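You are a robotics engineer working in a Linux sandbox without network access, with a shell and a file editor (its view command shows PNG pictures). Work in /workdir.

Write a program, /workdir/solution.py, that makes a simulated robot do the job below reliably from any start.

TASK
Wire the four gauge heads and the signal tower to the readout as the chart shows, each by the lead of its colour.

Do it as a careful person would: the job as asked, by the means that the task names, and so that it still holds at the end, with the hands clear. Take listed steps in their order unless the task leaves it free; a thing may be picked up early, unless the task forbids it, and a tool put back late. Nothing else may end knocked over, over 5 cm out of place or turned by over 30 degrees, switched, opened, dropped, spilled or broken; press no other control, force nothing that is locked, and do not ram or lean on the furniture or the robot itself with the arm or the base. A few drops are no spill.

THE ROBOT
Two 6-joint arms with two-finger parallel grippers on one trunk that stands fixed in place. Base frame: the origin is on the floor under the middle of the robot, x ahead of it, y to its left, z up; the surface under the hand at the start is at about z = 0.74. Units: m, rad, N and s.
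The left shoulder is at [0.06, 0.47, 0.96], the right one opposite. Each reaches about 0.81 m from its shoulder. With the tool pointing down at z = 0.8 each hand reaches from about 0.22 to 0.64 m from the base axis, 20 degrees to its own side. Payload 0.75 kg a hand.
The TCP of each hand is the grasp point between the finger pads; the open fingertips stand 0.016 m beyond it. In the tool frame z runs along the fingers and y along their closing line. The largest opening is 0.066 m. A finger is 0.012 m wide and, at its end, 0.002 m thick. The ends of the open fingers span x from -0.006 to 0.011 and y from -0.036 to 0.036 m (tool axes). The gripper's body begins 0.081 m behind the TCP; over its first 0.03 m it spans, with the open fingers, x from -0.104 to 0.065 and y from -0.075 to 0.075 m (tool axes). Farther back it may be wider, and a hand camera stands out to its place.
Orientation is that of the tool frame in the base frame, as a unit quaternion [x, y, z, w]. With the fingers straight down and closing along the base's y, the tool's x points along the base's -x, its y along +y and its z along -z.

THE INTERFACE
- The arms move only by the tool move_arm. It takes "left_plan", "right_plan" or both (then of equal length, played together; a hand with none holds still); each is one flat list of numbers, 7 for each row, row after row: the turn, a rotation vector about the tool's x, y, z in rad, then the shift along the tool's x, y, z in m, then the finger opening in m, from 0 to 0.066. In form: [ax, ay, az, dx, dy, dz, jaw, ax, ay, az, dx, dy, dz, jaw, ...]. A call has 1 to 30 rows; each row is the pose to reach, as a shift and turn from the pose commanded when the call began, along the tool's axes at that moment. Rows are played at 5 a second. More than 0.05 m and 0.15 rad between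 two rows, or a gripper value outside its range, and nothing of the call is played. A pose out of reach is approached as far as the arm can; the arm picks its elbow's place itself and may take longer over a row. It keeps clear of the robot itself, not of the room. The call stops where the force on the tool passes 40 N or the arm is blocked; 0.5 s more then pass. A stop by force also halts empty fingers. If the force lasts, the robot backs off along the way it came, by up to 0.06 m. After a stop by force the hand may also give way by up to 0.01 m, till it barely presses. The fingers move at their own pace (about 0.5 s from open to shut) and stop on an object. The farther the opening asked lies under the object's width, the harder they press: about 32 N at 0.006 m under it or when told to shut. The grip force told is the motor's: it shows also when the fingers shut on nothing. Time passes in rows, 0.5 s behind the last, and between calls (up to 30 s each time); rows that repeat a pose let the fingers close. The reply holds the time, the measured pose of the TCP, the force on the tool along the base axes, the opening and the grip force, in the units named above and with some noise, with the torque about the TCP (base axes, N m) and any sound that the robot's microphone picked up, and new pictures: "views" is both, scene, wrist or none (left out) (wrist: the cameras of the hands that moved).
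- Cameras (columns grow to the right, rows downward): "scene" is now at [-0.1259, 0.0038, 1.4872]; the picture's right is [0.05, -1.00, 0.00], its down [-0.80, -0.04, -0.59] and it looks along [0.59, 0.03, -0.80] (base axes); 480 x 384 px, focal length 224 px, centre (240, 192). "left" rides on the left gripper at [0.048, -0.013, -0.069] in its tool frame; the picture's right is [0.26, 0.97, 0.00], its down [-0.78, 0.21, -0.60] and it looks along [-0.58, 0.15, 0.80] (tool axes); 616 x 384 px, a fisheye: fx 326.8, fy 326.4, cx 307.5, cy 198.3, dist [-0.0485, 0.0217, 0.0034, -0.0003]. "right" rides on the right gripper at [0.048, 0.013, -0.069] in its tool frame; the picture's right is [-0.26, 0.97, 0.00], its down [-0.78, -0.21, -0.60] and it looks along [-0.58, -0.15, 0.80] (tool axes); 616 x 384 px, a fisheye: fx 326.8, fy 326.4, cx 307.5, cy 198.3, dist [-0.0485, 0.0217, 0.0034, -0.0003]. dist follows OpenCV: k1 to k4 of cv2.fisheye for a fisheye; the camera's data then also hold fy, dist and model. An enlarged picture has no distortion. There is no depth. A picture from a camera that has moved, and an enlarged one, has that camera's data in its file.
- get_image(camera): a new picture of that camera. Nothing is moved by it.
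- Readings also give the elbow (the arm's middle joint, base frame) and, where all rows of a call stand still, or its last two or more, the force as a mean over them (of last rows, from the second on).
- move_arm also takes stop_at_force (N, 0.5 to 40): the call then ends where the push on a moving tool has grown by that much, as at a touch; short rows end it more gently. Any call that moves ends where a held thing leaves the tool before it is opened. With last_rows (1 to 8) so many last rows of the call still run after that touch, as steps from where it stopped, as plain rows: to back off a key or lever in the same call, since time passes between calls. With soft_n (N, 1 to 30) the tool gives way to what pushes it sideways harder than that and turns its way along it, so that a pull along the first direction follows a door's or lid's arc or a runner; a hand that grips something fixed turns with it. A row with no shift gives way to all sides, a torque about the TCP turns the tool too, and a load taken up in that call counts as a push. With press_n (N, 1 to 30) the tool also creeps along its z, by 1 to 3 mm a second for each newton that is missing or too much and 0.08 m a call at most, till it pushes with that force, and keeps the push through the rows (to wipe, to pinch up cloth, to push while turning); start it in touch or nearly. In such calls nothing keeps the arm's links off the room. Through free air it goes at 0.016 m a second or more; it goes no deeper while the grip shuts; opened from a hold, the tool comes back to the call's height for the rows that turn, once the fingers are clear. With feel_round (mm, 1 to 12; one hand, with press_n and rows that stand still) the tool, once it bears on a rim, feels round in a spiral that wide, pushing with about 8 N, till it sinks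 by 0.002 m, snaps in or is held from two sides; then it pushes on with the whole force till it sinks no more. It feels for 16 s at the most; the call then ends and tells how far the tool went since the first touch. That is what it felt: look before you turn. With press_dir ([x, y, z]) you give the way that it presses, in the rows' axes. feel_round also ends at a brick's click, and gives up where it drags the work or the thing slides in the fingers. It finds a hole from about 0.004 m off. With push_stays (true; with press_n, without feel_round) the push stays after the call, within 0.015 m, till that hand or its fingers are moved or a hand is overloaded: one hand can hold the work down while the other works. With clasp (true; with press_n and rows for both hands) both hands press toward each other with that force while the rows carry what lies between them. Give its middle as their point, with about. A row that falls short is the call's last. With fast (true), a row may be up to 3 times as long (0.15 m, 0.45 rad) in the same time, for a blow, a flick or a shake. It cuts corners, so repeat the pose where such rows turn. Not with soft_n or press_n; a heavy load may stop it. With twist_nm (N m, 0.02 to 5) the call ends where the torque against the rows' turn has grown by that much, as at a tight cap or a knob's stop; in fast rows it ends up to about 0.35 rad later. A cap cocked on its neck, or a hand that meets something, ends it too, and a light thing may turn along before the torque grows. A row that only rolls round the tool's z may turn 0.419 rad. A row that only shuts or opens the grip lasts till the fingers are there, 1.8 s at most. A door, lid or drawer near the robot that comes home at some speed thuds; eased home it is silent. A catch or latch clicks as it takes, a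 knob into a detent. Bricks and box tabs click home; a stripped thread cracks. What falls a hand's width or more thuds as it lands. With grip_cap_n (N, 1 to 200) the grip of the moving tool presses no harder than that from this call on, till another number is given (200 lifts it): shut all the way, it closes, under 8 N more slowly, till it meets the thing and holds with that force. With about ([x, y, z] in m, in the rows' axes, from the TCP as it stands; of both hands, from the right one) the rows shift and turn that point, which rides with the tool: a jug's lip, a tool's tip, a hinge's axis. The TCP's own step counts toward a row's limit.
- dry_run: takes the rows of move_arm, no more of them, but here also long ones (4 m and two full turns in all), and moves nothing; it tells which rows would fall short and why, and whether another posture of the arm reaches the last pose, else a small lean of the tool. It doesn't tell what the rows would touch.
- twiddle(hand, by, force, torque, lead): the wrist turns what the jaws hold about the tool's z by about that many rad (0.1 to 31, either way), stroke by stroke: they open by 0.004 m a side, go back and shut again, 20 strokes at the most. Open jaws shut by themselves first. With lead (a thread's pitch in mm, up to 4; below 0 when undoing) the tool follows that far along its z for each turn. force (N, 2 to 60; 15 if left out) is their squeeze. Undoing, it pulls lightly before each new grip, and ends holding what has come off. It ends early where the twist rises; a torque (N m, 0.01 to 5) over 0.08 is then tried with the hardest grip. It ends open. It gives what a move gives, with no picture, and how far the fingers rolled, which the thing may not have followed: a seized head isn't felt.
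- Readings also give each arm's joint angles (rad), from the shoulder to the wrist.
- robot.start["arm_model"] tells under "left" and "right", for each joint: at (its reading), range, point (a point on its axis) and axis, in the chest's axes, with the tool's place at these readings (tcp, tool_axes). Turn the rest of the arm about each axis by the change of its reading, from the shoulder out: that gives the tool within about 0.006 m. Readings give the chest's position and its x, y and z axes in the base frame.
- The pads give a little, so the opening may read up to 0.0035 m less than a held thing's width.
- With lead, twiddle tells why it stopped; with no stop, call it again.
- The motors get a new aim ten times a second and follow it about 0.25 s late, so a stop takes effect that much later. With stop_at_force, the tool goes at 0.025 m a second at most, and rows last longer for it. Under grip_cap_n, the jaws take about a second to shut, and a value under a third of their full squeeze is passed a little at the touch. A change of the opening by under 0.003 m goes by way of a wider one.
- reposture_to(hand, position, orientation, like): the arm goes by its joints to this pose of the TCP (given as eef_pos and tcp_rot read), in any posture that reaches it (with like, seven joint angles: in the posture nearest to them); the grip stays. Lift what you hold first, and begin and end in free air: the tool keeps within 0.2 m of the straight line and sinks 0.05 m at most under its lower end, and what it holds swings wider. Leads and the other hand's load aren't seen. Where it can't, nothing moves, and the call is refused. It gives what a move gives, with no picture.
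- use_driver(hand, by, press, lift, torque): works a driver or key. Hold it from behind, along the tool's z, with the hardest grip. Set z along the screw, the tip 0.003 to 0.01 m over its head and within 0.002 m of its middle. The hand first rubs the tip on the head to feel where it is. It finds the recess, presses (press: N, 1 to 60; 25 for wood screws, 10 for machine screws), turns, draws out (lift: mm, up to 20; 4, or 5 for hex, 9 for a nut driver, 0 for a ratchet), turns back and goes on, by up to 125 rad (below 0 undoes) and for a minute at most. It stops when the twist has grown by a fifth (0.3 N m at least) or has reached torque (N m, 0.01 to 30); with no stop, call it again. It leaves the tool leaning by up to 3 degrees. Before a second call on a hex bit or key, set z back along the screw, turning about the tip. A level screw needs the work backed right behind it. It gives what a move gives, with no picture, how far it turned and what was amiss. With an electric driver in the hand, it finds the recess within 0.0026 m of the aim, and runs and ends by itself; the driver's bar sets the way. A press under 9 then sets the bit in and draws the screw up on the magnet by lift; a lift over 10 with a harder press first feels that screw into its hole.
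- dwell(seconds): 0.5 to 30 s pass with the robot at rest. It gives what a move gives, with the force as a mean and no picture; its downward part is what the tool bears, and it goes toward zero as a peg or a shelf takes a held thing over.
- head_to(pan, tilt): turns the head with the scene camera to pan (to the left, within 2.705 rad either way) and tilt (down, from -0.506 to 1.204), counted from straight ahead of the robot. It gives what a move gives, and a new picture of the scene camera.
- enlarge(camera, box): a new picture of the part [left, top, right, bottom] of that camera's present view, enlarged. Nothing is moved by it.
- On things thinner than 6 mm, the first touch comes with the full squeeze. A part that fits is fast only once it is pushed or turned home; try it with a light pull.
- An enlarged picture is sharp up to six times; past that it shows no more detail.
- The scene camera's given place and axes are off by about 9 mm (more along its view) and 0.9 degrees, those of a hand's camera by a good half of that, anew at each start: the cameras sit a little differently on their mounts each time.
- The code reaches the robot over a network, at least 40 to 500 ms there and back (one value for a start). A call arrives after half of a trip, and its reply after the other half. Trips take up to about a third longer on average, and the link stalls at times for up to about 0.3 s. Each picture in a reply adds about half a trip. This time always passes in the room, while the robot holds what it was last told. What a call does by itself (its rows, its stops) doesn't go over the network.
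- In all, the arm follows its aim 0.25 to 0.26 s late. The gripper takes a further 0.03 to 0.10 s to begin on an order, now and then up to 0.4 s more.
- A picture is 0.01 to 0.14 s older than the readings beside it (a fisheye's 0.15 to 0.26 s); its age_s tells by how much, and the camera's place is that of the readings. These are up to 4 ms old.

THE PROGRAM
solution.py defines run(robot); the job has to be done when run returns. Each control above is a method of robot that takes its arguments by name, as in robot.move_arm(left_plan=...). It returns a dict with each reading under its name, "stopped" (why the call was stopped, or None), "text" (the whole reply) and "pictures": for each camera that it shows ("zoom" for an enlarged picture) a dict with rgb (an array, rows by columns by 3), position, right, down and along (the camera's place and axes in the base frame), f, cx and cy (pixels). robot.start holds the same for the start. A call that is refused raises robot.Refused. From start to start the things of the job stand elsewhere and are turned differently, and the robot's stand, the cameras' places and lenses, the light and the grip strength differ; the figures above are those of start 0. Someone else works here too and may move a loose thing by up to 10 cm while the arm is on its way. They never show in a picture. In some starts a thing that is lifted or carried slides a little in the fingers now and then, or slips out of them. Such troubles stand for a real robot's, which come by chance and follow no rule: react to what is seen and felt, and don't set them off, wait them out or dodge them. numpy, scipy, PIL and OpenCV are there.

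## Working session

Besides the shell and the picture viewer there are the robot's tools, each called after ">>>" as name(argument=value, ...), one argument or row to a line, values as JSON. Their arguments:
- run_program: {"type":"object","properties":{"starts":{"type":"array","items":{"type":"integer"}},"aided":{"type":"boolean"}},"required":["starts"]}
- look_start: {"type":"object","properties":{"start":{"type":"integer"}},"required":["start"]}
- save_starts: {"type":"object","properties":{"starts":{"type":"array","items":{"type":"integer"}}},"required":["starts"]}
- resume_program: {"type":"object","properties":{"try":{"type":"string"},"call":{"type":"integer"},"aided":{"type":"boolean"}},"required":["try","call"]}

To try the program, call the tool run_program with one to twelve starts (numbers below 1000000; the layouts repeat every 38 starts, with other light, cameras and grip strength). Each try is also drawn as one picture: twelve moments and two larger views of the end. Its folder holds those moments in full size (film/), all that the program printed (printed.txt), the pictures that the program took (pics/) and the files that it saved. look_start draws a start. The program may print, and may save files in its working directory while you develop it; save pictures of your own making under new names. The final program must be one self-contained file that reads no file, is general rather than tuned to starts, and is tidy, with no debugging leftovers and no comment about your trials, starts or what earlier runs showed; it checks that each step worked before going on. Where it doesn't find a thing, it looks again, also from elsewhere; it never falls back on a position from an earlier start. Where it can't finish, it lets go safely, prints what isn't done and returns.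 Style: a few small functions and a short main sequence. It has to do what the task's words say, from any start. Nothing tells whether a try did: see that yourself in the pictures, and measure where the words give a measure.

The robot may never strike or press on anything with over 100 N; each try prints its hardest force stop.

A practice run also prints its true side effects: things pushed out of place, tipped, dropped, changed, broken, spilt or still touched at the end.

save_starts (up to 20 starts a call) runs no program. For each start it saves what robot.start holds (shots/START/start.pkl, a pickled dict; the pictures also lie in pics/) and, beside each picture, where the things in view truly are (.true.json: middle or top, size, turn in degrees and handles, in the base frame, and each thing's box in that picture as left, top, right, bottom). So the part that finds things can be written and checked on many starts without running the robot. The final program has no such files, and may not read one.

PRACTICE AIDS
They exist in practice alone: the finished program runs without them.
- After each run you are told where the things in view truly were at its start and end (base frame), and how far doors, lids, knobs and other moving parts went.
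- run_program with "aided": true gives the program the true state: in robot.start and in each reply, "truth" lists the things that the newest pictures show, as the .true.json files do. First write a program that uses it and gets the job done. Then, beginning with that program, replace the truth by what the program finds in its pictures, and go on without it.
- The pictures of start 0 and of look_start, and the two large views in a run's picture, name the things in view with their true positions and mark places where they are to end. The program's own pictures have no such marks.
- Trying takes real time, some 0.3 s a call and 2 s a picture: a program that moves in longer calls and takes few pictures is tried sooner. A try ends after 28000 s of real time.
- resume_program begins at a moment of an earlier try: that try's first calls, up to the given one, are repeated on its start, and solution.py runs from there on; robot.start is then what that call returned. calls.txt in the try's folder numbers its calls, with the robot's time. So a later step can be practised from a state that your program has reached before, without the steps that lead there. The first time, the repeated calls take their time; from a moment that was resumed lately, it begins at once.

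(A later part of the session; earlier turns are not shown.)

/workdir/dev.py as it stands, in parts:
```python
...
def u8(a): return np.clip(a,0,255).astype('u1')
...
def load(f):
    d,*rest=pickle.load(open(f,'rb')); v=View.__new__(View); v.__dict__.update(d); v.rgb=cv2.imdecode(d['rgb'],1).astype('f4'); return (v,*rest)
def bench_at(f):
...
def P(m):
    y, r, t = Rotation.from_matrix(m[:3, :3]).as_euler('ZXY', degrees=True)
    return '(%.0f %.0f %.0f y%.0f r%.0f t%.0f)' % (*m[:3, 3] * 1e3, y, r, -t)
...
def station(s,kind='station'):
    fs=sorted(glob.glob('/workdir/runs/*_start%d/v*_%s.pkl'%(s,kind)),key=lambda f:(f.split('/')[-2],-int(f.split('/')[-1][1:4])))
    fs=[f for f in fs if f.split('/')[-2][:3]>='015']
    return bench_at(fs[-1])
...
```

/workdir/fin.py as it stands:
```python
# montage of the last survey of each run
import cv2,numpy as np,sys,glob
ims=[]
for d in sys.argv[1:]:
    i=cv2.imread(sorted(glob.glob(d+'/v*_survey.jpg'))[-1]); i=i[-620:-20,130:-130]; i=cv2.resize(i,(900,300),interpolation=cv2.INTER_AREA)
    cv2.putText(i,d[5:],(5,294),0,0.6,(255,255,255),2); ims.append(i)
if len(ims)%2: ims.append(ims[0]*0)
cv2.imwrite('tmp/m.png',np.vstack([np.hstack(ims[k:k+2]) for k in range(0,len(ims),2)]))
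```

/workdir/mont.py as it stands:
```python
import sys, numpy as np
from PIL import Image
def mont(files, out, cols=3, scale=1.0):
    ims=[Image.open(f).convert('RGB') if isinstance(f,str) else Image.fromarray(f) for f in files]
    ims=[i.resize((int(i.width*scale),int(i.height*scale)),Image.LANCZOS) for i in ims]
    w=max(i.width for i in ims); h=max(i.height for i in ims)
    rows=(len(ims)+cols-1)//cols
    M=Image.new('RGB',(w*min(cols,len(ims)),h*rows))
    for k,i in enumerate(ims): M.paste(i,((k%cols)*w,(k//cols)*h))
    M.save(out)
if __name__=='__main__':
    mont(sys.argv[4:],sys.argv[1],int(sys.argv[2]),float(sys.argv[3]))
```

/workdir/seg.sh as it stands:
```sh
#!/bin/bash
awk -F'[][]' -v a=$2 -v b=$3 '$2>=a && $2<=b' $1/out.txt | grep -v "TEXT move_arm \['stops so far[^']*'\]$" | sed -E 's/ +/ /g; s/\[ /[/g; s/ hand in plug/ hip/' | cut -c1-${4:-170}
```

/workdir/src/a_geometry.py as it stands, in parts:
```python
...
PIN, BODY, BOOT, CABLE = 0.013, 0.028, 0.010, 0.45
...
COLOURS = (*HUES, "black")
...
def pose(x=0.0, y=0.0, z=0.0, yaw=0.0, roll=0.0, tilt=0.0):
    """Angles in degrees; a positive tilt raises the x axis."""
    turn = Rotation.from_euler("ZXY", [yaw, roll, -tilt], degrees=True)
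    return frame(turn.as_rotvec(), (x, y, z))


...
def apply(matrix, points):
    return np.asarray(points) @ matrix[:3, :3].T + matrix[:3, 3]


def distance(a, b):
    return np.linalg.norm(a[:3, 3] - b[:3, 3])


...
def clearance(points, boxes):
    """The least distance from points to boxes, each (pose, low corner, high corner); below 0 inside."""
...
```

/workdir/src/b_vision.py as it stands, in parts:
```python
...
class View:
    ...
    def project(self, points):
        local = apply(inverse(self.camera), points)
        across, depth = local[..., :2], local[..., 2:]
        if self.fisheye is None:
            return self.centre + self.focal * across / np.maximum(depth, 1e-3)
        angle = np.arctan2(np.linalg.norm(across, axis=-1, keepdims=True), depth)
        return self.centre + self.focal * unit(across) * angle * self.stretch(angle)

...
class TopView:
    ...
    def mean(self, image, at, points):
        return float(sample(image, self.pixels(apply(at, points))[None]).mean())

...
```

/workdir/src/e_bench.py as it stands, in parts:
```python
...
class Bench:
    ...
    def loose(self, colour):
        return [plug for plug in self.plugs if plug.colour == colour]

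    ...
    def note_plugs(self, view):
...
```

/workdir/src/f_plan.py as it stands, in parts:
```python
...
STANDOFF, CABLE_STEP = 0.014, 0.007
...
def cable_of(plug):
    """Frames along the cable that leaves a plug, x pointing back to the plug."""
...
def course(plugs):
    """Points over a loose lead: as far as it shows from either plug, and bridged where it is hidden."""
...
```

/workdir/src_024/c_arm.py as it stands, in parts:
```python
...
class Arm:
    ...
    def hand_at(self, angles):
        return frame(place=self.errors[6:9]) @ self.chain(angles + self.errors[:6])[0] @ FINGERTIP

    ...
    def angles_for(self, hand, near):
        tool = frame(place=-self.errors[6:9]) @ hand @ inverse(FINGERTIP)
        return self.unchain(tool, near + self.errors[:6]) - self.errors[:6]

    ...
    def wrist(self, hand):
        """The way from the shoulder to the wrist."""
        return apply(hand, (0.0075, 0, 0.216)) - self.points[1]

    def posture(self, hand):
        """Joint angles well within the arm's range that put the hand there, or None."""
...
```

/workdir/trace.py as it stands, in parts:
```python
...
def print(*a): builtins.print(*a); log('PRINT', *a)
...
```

```bash
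cd /workdir && ./seg.sh runs/026_start21 74 88 | cut -c1-170; echo ....; ./seg.sh runs/026_start21 283 292 | cut -c1-170;  echo ....; ./seg.sh runs/026_start21 246 252 | cut -c1-170; grep -E 'MOVE|HOME|SURVEY' runs/026_start21/out.txt | head -34 | cut -c1-200
```

```text
[75] go r 3 (629.0 -330.8 866.3 y-8.3 r-4.2 t18.9) err [-0.7 -0.5 0.1] F [11.5, -0.7, -1.8] 0.0386 push 5
[76] go r 3 (626.7 -333.1 866.3 y-15.8 r-4.2 t18.9) err [-3.1 1.2 0.5] F [-2.7, -5.7, -3.9] 0.0386 push 5
[77] go r 3 (624.1 -335.2 866.3 y-23.3 r-4.2 t18.9) err [-3.2 0.8 0.5] F [-4.4, -6.7, -4.2] 0.0386 push 5
[78] go r 3 (634.3 -349.3 861.6 y-23.0 r-0.0 t12.1) err [-2.3 1.3 0.6] F [-4.6, -5.0, -4.8] 0.0386 push 3
[79] go r 1 (634.3 -349.3 861.6 y-23.0 r-0.0 t12.1) err [-1.4 0.2 -0.1] F [-4.2, -1.8, -4.3] 0.0386 
[79] SWING [5. 24.] -15 (594.1 -334.5 770.0 y-23.0 r0.0 t-0.0) off (-1.5 -0.5 0.0 y0.2 r0.0 t-0.0)
[80] go r 3 (650.2 -346.5 867.0 y-22.5 r-4.2 t5.1) err [1.5 0.5 19.5] F [3.1, 1.2, 7.7] 0.0394 push 5
[81] go r 3 (652.2 -356.2 867.0 y-3.8 r-4.2 t5.1) err [-2.1 4.6 1.2] F [-5.9, -2.5, -11.4] 0.0386 push 5
[82] go r 3 (657.3 -364.8 867.0 y15.0 r-4.2 t5.1) err [-3.7 18.5 -4. ] F [1.9, 0.7, -15.6] 0.0382 push 5
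[83] go r 3 (645.2 -377.4 861.5 y14.7 r-0.0 t11.9) err [-11.4 23.1 -30.5] F [14.4, 6.1, -2.9] 0.0382 push 3
[84] go r 1 (645.2 -377.4 861.5 y14.7 r-0.0 t11.9) err [-2.1 23.2 -5.4] F [14.0, 7.1, -5.1] 0.0382 
[84] SWING [84. 24.] 38 (603.4 -366.4 770.0 y16.3 r0.0 t-0.0) off (3.8 22.8 0.0 y1.8 r0.0 t-0.0)
[84] PRINT Looking again: a head in the way did not follow the hand.
[85] go r 1 (643.1 -354.2 856.1 y16.5 r0.7 t11.9) err [1.1 1.1 5.9] F [5.9, 1.5, -3.4] 0.0382 
[87] go r 2 (636.9 -355.2 896.1 y16.4 r0.3 t12.5) err [-1.7 0.6 -1.6] F [2.0, 0.8, -2.0] 0.0542 
[88] go r 11 (280.0 -500.0 1030.0 y0.0 r-0.0 t0.0) err [-2.7 -0.4 2.2] F [3.1, 0.1, 0.6] 0.0542 
....
[283] go r 1 (691.6 -400.4 863.6 y5.6 r0.2 t23.3) err [-0.9 -0.5 0.1] F [-7.1, -0.7, 2.5] 0.0386 
[283] SWING [5. -24.] -22 (645.8 -405.9 770.0 y5.9 r0.0 t-0.0) off (-1.3 -0.7 0.0 y-0.1 r0.0 t-0.0)
[284] go r 3 (706.6 -408.5 868.9 y5.3 r4.1 t16.2) err [5.1 2.7 23.9] F [-9.5, 2.5, 17.7] 0.0386 push 5
[285] go r 3 (709.6 -403.9 868.9 y-6.0 r4.1 t16.2) err [-8.4 -24.8 6.6] F [-12.6, -1.1, -15.3] 0.0386 push 5
[286] go r 3 (713.4 -399.9 868.9 y-17.2 r4.1 t16.2) err [-17.6 -30.9 12.9] F [-22.7, -2.4, -15.6] 0.0386 push 5
[287] go r 3 (701.5 -386.7 863.7 y-17.0 r-0.1 t23.1) err [-2.6 -41.9 -32.4] F [10.2, -2.1, -2.8] 0.0386 push 3
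[288] go r 1 (701.5 -386.7 863.7 y-17.0 r-0.1 t23.1) err [2.7 -33.4 -8.1] F [4.3, -3.2, 2.8] 0.0386 
[288] SWING [84. -24.] -22 (659.6 -409.0 770.0 y-18.6 r0.0 t-0.0) off (11.3 -32.9 0.0 y-2.0 r0.0 t-0.0)
[288] PRINT Looking again: a head in the way did not follow the hand.
[289] go r 1 (704.2 -420.1 855.5 y-19.0 r-2.1 t22.7) err [2.3 -3.6 7.8] F [-5.8, -2.0, 2.6] 0.0386 
[291] go r 2 (691.6 -416.3 888.5 y-19.4 r-2.1 t22.7) err [-1.6 0.1 -14.1] F [10.5, 1.6, -1.1] 0.0546 
[292] go r 12 (280.0 -500.0 1030.0 y0.0 r-0.0 t0.0) err [-0.5 -1.5 0.2] F [2.2, 0.0, 0.1] 0.0546 
....
[247] go r 2 (450.0 -191.1 781.3 y112.3 r-16.0 t23.0) err [-3. -4.7 -8.4] F [1.7, 0.2, -3.3] 0.0133 
[248] plug v022_black.jpg (439.9 -179.2 775.2 y111.6 r-14.8 t0.1) d (-1.9 -0.3 -2.0 y-0.3 r0.0 t0.5) f 0.69 hip (-18.1 0.2 -2.3 y0.3 r0.0 t22.5)
[249] go r 20 (476.4 -138.6 767.7 y0.1 r0.0 t22.5) err [18.6 -28.2 -0.3] F [1.3, -6.0, -2.7] 0.0179 
[249] PRINT Looking again: the right hand did not arrive.
[250] go r 26 (461.9 -189.4 745.1 y111.2 r-16.0 t23.0) err [5.3 6.9 9.1] F [-1.3, -0.5, 6.6] 0.0137 
[251] go r 1 (467.2 -182.6 754.2 y111.8 r-17.7 t23.1) err [-0.1 0.5 -0.2] F [1.8, -0.9, 1.9] 0.0137 
[68] SURVEY v005_survey.jpg done 0 plugs 10 t 90
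[95] SURVEY v006_survey.jpg done 0 plugs 10 t 299
[130] SURVEY v008_survey.jpg done 0 plugs 10 t 436
[152] SURVEY v009_survey.jpg done 0 plugs 10 t 544
[187] SURVEY v010_survey.jpg done 0 plugs 10 t 697
[209] SURVEY v011_survey.jpg done 0 plugs 10 t 779
[209] MOVE right black (412.8 -186.9 747.3 y110.9 r0.0 t-0.0) grip (-20.0 0.0 -4.4 y-0.0 r0.0 t23.0) connect (613.0 -412.9 770.0 y21.8 r8.0 t-0.0) costs 1.3 0.0 0.1 tangle 0.00
[227]   HOME black 2 right (-0.2 0.5 -0.1 y0.2 r8.4 t-0.6) True 1 [-12.8, -2.7, 3.6]
[238] SURVEY v019_survey.jpg done 1 plugs 9 t 1001
[238] MOVE right black (453.5 -171.2 747.3 y111.2 r-16.0 t0.0) grip (-20.0 0.0 -4.4 y-0.0 r0.0 t23.0) connect (521.5 -139.0 770.0 y-0.2 r0.0 t-0.0) costs 2.2 0.4 0.0 tangle 0.12
[261] SURVEY v023_survey.jpg done 1 plugs 9 t 1222
[299] SURVEY v024_survey.jpg done 1 plugs 9 t 1423
[416] SURVEY v069_survey.jpg done 1 plugs 9 t 1793
[438] SURVEY v070_survey.jpg done 1 plugs 9 t 1850
[438] MOVE right black (457.0 -175.3 747.3 y155.1 r0.0 t-0.0) grip (-8.0 -0.0 -4.4 y180.0 r0.0 t23.0) hand_over (400.0 -180.0 747.3 y90.0 r0.0 t-0.0) costs 4.7 1.0 0.0 tangle 0.07
[460] SURVEY v075_survey.jpg done 1 plugs 9 t 1913
[460] MOVE right black (406.1 -193.3 747.3 y100.4 r0.0 t-0.0) grip (-20.0 0.0 -4.4 y-0.0 r0.0 t23.0) connect (521.5 -139.0 770.0 y-0.2 r0.0 t-0.0) costs 2.0 0.0 0.0 tangle 0.00
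[483] SURVEY v079_survey.jpg done 1 plugs 9 t 1978
[511] SURVEY v080_survey.jpg done 1 plugs 9 t 2045
[538] SURVEY v081_survey.jpg done 1 plugs 9 t 2099
[538] MOVE right black (374.3 -263.3 747.3 y-158.1 r8.0 t-0.0) grip (-19.0 0.0 -4.4 y-0.0 r0.0 t29.0) connect (521.5 -139.0 770.0 y-0.2 r0.0 t-0.0) costs 3.5 0.4 0.3 tangle 0.00
[559]   HOME black 1 right (-0.1 -0.3 -0.1 y0.8 r-0.6 t-0.7) True 2 [-13.1, -3.5, 2.3]
[570] SURVEY v089_survey.jpg done 2 plugs 8 t 2146
[570] MOVE right green (326.9 -260.4 747.3 y86.7 r0.0 t-0.0) grip (-20.0 0.0 -4.4 y-0.0 r0.0 t23.0) connect (547.1 -237.9 770.0 y-3.8 r8.0 t-0.0) costs 1.0 0.0 0.1 tangle 0.00
[588]   HOME green 2 right (-0.0 0.1 -0.2 y0.1 r7.8 t-0.2) True 1 [-15.9, -4.9, 5.9]
[599] SURVEY v097_survey.jpg done 3 plugs 7 t 2183
[599] MOVE right green (282.4 -258.1 747.3 y84.8 r0.0 t-0.0) grip (-20.0 0.0 -4.4 y-0.0 r0.0 t23.0) connect (521.6 -92.9 770.0 y-0.2 r0.0 t-0.0) costs 1.5 0.0 0.0 tangle 0.02
[617]   HOME green 1 right (-0.8 -0.1 -0.2 y-0.3 r-0.7 t-0.3) True 1 [-9.0, -1.4, 2.0]
[628] SURVEY v105_survey.jpg done 4 plugs 6 t 2222
[628] MOVE right red (374.8 40.0 747.3 y113.9 r0.0 t-0.0) grip (-20.0 0.0 -4.4 y-0.0 r0.0 t23.0) connect (521.9 -47.0 770.0 y-0.2 r0.0 t-0.0) costs 2.6 0.0 0.0 tangle 0.16
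[646]   HOME red 1 right (0.5 0.0 -0.6 y-0.3 r0.2 t-0.4) True 1 [-11.6, -5.7, 4.7]
[657] SURVEY v113_survey.jpg done 5 plugs 5 t 2264
[657] MOVE right red (415.3 58.0 747.3 y113.3 r-8.0 t-0.0) grip (-20.0 0.0 -4.4 y-0.0 r0.0 t23.0) connect (519.2 -343.9 770.0 y7.6 r0.0 t-0.0) costs 3.7 0.1 0.0 tangle 0.16
[675]   HOME red 2 right (0.2 0.6 -0.1 y-0.6 r1.0 t-0.4) True 1 [-12.3, -1.6, 4.5]
```

```bash
cd /workdir && python3 - <<'EOF'
from dev import *
import re
b,v=station(21); a=b.arms[1]
print(a.limits.T, a.points)
for h in [pose(.6343,-.3493,.8616,-23,0,12.1),pose(.6502,-.3465,.867,-22.5,-4.2,5.1),pose(.6573,-.3648,.867,15,-4.2,5.1),pose(.6916,-.4004,.8636,5.6,0,23.3),pose(.7066,-.4085,.8689,5.3,4.1,16.2),pose(.6414,-.2684,.7674,-46.9,0,20.9),pose(.6414,-.2684,.7674,-46.9,0,34)]:
    q=a.posture(h); q2=a.angles_for(h,a.posture(pose(.6,-.35,.86,0,0,20)))
    print(P(h),'%.3f'%np.linalg.norm(a.wrist(h)),q,q2,'%.4f'%distance(a.hand_at(q2),h))
# first-attempt stats against elbow angle
rows=[]
for d in sorted(glob.glob('runs/02[346]_*')):
    b,v=bench_at(sorted(glob.glob(d+'/v*_station.pkl'))[0])
    last=None
    for l in open(d+'/out.txt'):
        m=re.search(r'go (\w) \d+ \((\S+) (\S+) (\S+) y(\S+) r(\S+) t(\S+)\)',l)
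        if m: last=m
        if 'MOVE' in l: first=True
        if 'ENTER' in l:
            x,y,z,yw,r,t=map(float,last.groups()[1:]); arm=b.arms[last[1]=='r']; h=pose(x/1e3,y/1e3,z/1e3,yw,r,t); q=arm.posture(h)
            if first: rows.append((np.linalg.norm(arm.wrist(h)),q[2] if q is not None else -1,'True' in l,abs(q[3]) if q is not None else 0))
            first=False
rows=np.array(rows,float)
for lo,hi in ((0,.4),(.4,.45),(.45,.5),(.5,.53),(.53,.56),(.56,.58),(.58,.62)):
    k=(rows[:,0]>=lo)&(rows[:,0]<hi); print(lo,hi,k.sum(),rows[k,2].sum(),rows[k,1].mean().round(2))
EOF
python3 fin.py runs/026_start21 runs/026_start19
```

```text
[[-3.054 -1.815  0.035 -3.054 -1.833 -3.054]
 [ 3.054  1.222  3.107  3.054  2.199  3.054]] [[ 0.06  -0.47   0.912]
 [ 0.06  -0.47   0.96 ]
 [ 0.105 -0.418  1.258]
 [ 0.234 -0.266  1.277]
 [ 0.298 -0.191  1.286]
 [ 0.297 -0.192  1.181]]
(634 -349 862 y-23 r0 t12) 0.568 [ 0.262  0.814  0.923 -0.15   1.197  0.688] [ 0.262  0.814  0.923 -0.15   1.197  0.688] 0.0000
(650 -346 867 y-22 r-4 t5) 0.615 None [ 0.254  1.114  0.323 -0.126  1.634  0.623] 0.0085
(657 -365 867 y15 r-4 t5) 0.606 [ 0.215  1.102  0.341 -0.084  1.564 -0.064] [ 0.215  1.102  0.341 -0.084  1.564 -0.064] 0.0000
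(692 -400 864 y6 r0 t23) 0.567 [ 0.127  0.824  0.936 -0.024  0.934  0.024] [ 0.127  0.824  0.936 -0.024  0.934  0.024] 0.0000
(707 -408 869 y5 r4 t16) 0.608 None [ 0.085  1.183  0.193  0.058  1.442 -0.001] 0.0001
(641 -268 767 y-47 r0 t21) 0.590 [ 0.458  1.124  0.666 -0.381  1.215  1.365] [ 0.458  1.124  0.667 -0.381  1.215  1.365] 0.0000
(641 -268 767 y-47 r0 t34) 0.578 [ 0.532  1.089  0.812 -0.647  1.127  1.574] [ 0.532  1.089  0.812 -0.647  1.127  1.574] 0.0000
0 0.4 39 35.0 2.02
0.4 0.45 40 34.0 1.78
0.45 0.5 47 43.0 1.53
0.5 0.53 43 32.0 1.29
0.53 0.56 36 32.0 1.09
0.56 0.58 29 21.0 0.86
0.58 0.62 27 21.0 0.26
```

View /workdir/tmp/m.png

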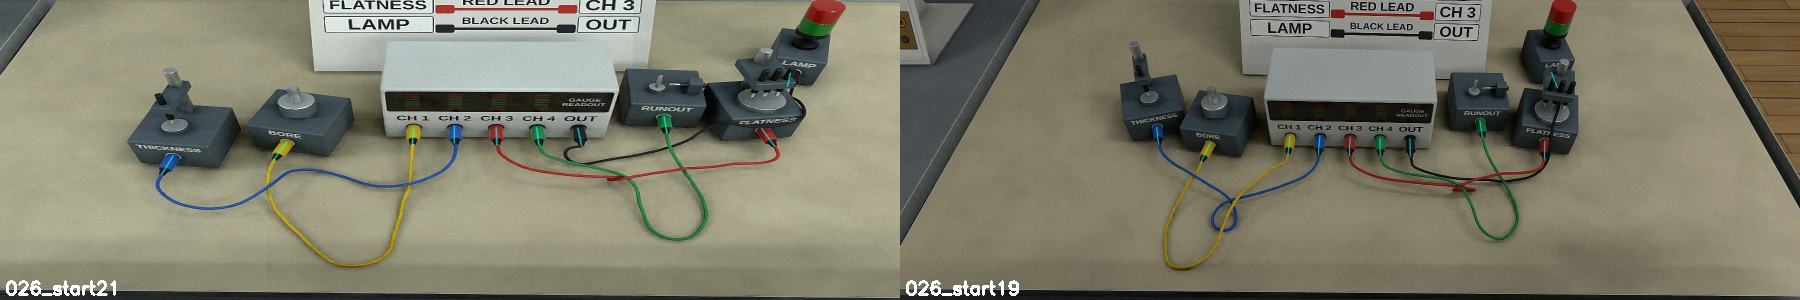

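```bash
cd /workdir && cat crop.py; python3 - <<'EOF'
from dev import *
ims=[]
for f,side in [(sorted(glob.glob('runs/024_start14/v*_survey.pkl'))[0],-1)]+[(sorted(glob.glob('runs/026_start21/v*_survey.pkl'))[k],-1) for k in (0,5,6,9)]+[(sorted(glob.glob('runs/026_start%d/v*_survey.pkl'%s))[k],1) for s in (19,24) for k in (0,1)]:
    b,v=bench_at(f); b.note_plugs(v); im=u8(v.rgb*1.3).copy()
    c='black' if side<0 else 'yellow'; h=[h for h in b.heads if h.colour==('red' if side<0 else 'blue')][0]
    if len(b.loose(c))==2:
        pts=course(b.loose(c)); print(f,clearance(pts,[(h.at,*h.shape[0])])); pts[:,2]=.747
        for k,p in enumerate(v.project(pts)): cv2.circle(im,tuple(map(int,p)),1,(255,0,255) if k<30 else (0,255,255),-1)
    x,y=map(int,v.project(apply(h.at,(0,-.03*side,-.02)))); x=np.clip(x,220,im.shape[1]-220); y=max(y,150)
    ims.append(cv2.resize(im[y-150:y+150,x-220:x+220],None,fx=1.4,fy=1.4,interpolation=cv2.INTER_CUBIC))
cv2.imwrite('tmp/m.png',np.vstack([np.hstack(ims[k:k+3]) for k in range(0,9,3)])[...,::-1])
EOF
```

```text
import cv2,numpy as np,sys,glob
ims=[]
for a in sys.argv[1:]:
    d,n,side=a.split(':'); fs=sorted(glob.glob('runs/%s/v*_survey.jpg'%d.replace('_','_start'))); i=cv2.imread(fs[int(n)]); w=i.shape[1]
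    i=i[-620:-120,:800] if side=='l' else i[-620:-120,w-800:]
    i=i.copy(); cv2.putText(i,a,(5,490),0,0.7,(255,255,255),2); ims.append(i)
if len(ims)%2: ims.append(ims[0]*0)
cv2.imwrite('tmp/m.png',np.vstack([np.hstack(ims[k:k+2]) for k in range(0,len(ims),2)]))
runs/024_start14/v003_survey.pkl -0.03
runs/026_start21/v005_survey.pkl -0.03
runs/026_start21/v011_survey.pkl -0.02207847642751617
runs/026_start19/v003_survey.pkl -0.03
runs/026_start19/v004_survey.pkl 0.004593037912484117
runs/026_start24/v002_survey.pkl -0.024837718654388576
runs/026_start24/v003_survey.pkl 0.007013724179835253
```

View /workdir/tmp/m.png

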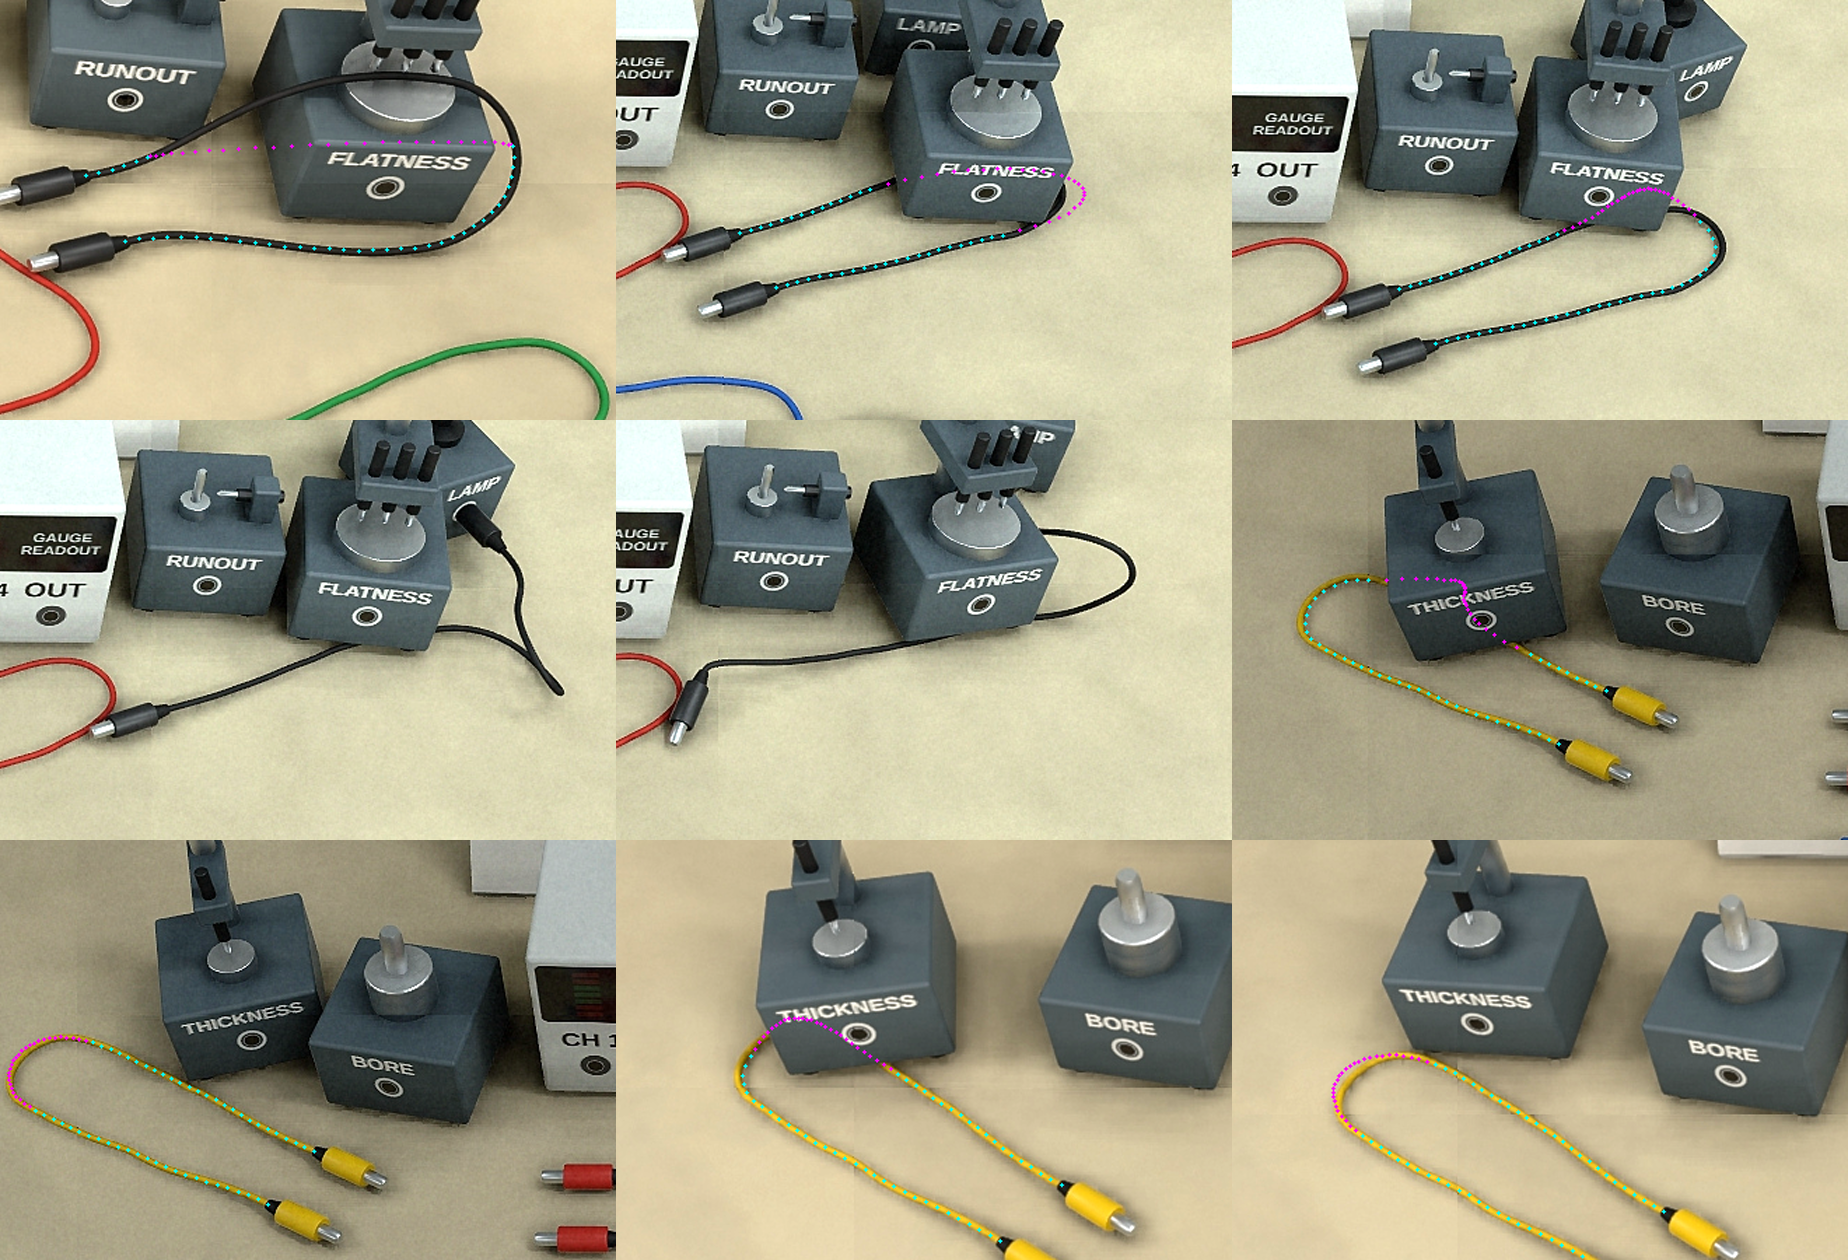

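```bash
cd /workdir && cat > t26.py <<'EOF'
from dev import *
def info(plugs):
    steps = int(0.8 * CABLE / CABLE_STEP)
    short, long = sorted(([plug.at @ pose(-BODY - BOOT), *list(itertools.islice(cable_of(plug), steps))[:-2]] for plug in plugs), key=len)
    n=len(short),len(long)
    short = short[:steps // 2]; long = long[:steps - len(short)]
    return n,distance(short[-1],long[-1])*1e3,(CABLE - CABLE_STEP * (len(short) + len(long) - 2))*1e3
for d in sorted(sum([glob.glob('runs/'+a) for a in sys.argv[1:]],[])):
    for f in sorted(glob.glob(d+'/v*_survey.pkl')):
        if any(s[-1] for s in pickle.load(open(f,'rb'))[1]['sockets']): break
        b,v=bench_at(f); b.note_plugs(v); out=[]
        for c in COLOURS:
            if len(b.loose(c))==2:
                pts=course(b.loose(c)); n,gap,rest=info(b.loose(c))
                g=[(clearance(pts,[(h.at,*h.shape[0])]),h.colour) for h in b.heads]
                if min(g)[0]<0.008 or gap>rest: out.append('%s/%s %.0f %s gap %.0f rest %.0f'%(c,min(g)[1],min(g)[0]*1e3,n,gap,rest))
        if out: print(f[5:-11],out,flush=True)
EOF
(timeout 500 python3 t26.py '02[346]_*' > tmp/a.txt 2>&1 &); timeout 500 python3 t26.py '01[5-9]_*' '02[012]_*' > tmp/b.txt 2>&1; sleep 30; cat tmp/a.txt tmp/b.txt
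```

```text
023_start19/v003 ['yellow/blue -30 (9, 37) gap 128 rest 142']
023_start19/v004 ['yellow/blue -30 (9, 37) gap 128 rest 142']
023_start19/v005 ['yellow/blue -30 (9, 37) gap 128 rest 142']
023_start19/v007 ['yellow/blue -30 (9, 36) gap 134 rest 149']
023_start19/v008 ['yellow/blue -30 (9, 36) gap 134 rest 149']
023_start19/v009 ['yellow/blue -30 (9, 36) gap 134 rest 149']
023_start19/v010 ['yellow/blue -30 (9, 36) gap 134 rest 149']
023_start19/v011 ['yellow/blue -30 (9, 37) gap 128 rest 142', 'black/red 7 (50, 50) gap 56 rest 107']
023_start19/v012 ['yellow/blue -30 (9, 37) gap 128 rest 142', 'black/red -2 (8, 38) gap 119 rest 142']
023_start21/v005 ['black/red -30 (14, 22) gap 81 rest 212']
023_start21/v006 ['black/red -30 (14, 22) gap 81 rest 212']
023_start21/v007 ['black/red -30 (14, 20) gap 71 rest 226']
023_start21/v008 ['black/red -25 (19, 21) gap 95 rest 184']
023_start21/v009 ['black/red -27 (9, 14) gap 57 rest 303']
023_start21/v013 ['black/red -28 (15, 25) gap 92 rest 184']
023_start21/v021 ['black/red -3 (15, 15) gap 1 rest 254']
023_start22/v003 ['yellow/blue -22 (10, 42) gap 93 rest 107']
023_start22/v004 ['yellow/blue -21 (10, 42) gap 93 rest 107']
023_start22/v005 ['yellow/blue -22 (10, 42) gap 93 rest 107']
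023_start22/v006 ['yellow/blue -21 (10, 42) gap 93 rest 107']
023_start8/v009 ['black/red 2 (1, 50) gap 88 rest 107']
024_start14/v003 ['black/red -30 (6, 35) gap 185 rest 177']
024_start17/v002 ['black/red 7 (50, 50) gap 54 rest 107']
024_start24/v002 ['yellow/blue -25 (19, 31) gap 84 rest 114']
024_start24/v014 ['yellow/blue -25 (19, 31) gap 83 rest 114']
015_start1/v002 ['red/green 1 (50, 50) gap 57 rest 107']
015_start5/v002 ['yellow/blue 8 (50, 50) gap 60 rest 107', 'black/red 8 (50, 50) gap 55 rest 107']
018_start14/v003 ['black/red -30 (6, 35) gap 185 rest 177']
018_start6/v002 ['yellow/blue 7 (50, 50) gap 57 rest 107']
019_start17/v002 ['black/red 6 (50, 50) gap 56 rest 107']
019_start21/v003 ['black/red -30 (14, 22) gap 81 rest 212']
019_start22/v003 ['yellow/blue -22 (10, 42) gap 96 rest 107']
019_start24/v002 ['yellow/blue -25 (19, 31) gap 84 rest 114']
020_start1/v002 ['red/green 3 (50, 50) gap 56 rest 107']
020_start5/v002 ['black/red 8 (50, 50) gap 56 rest 107']
020_start6/v002 ['yellow/blue 8 (50, 50) gap 57 rest 107']
```

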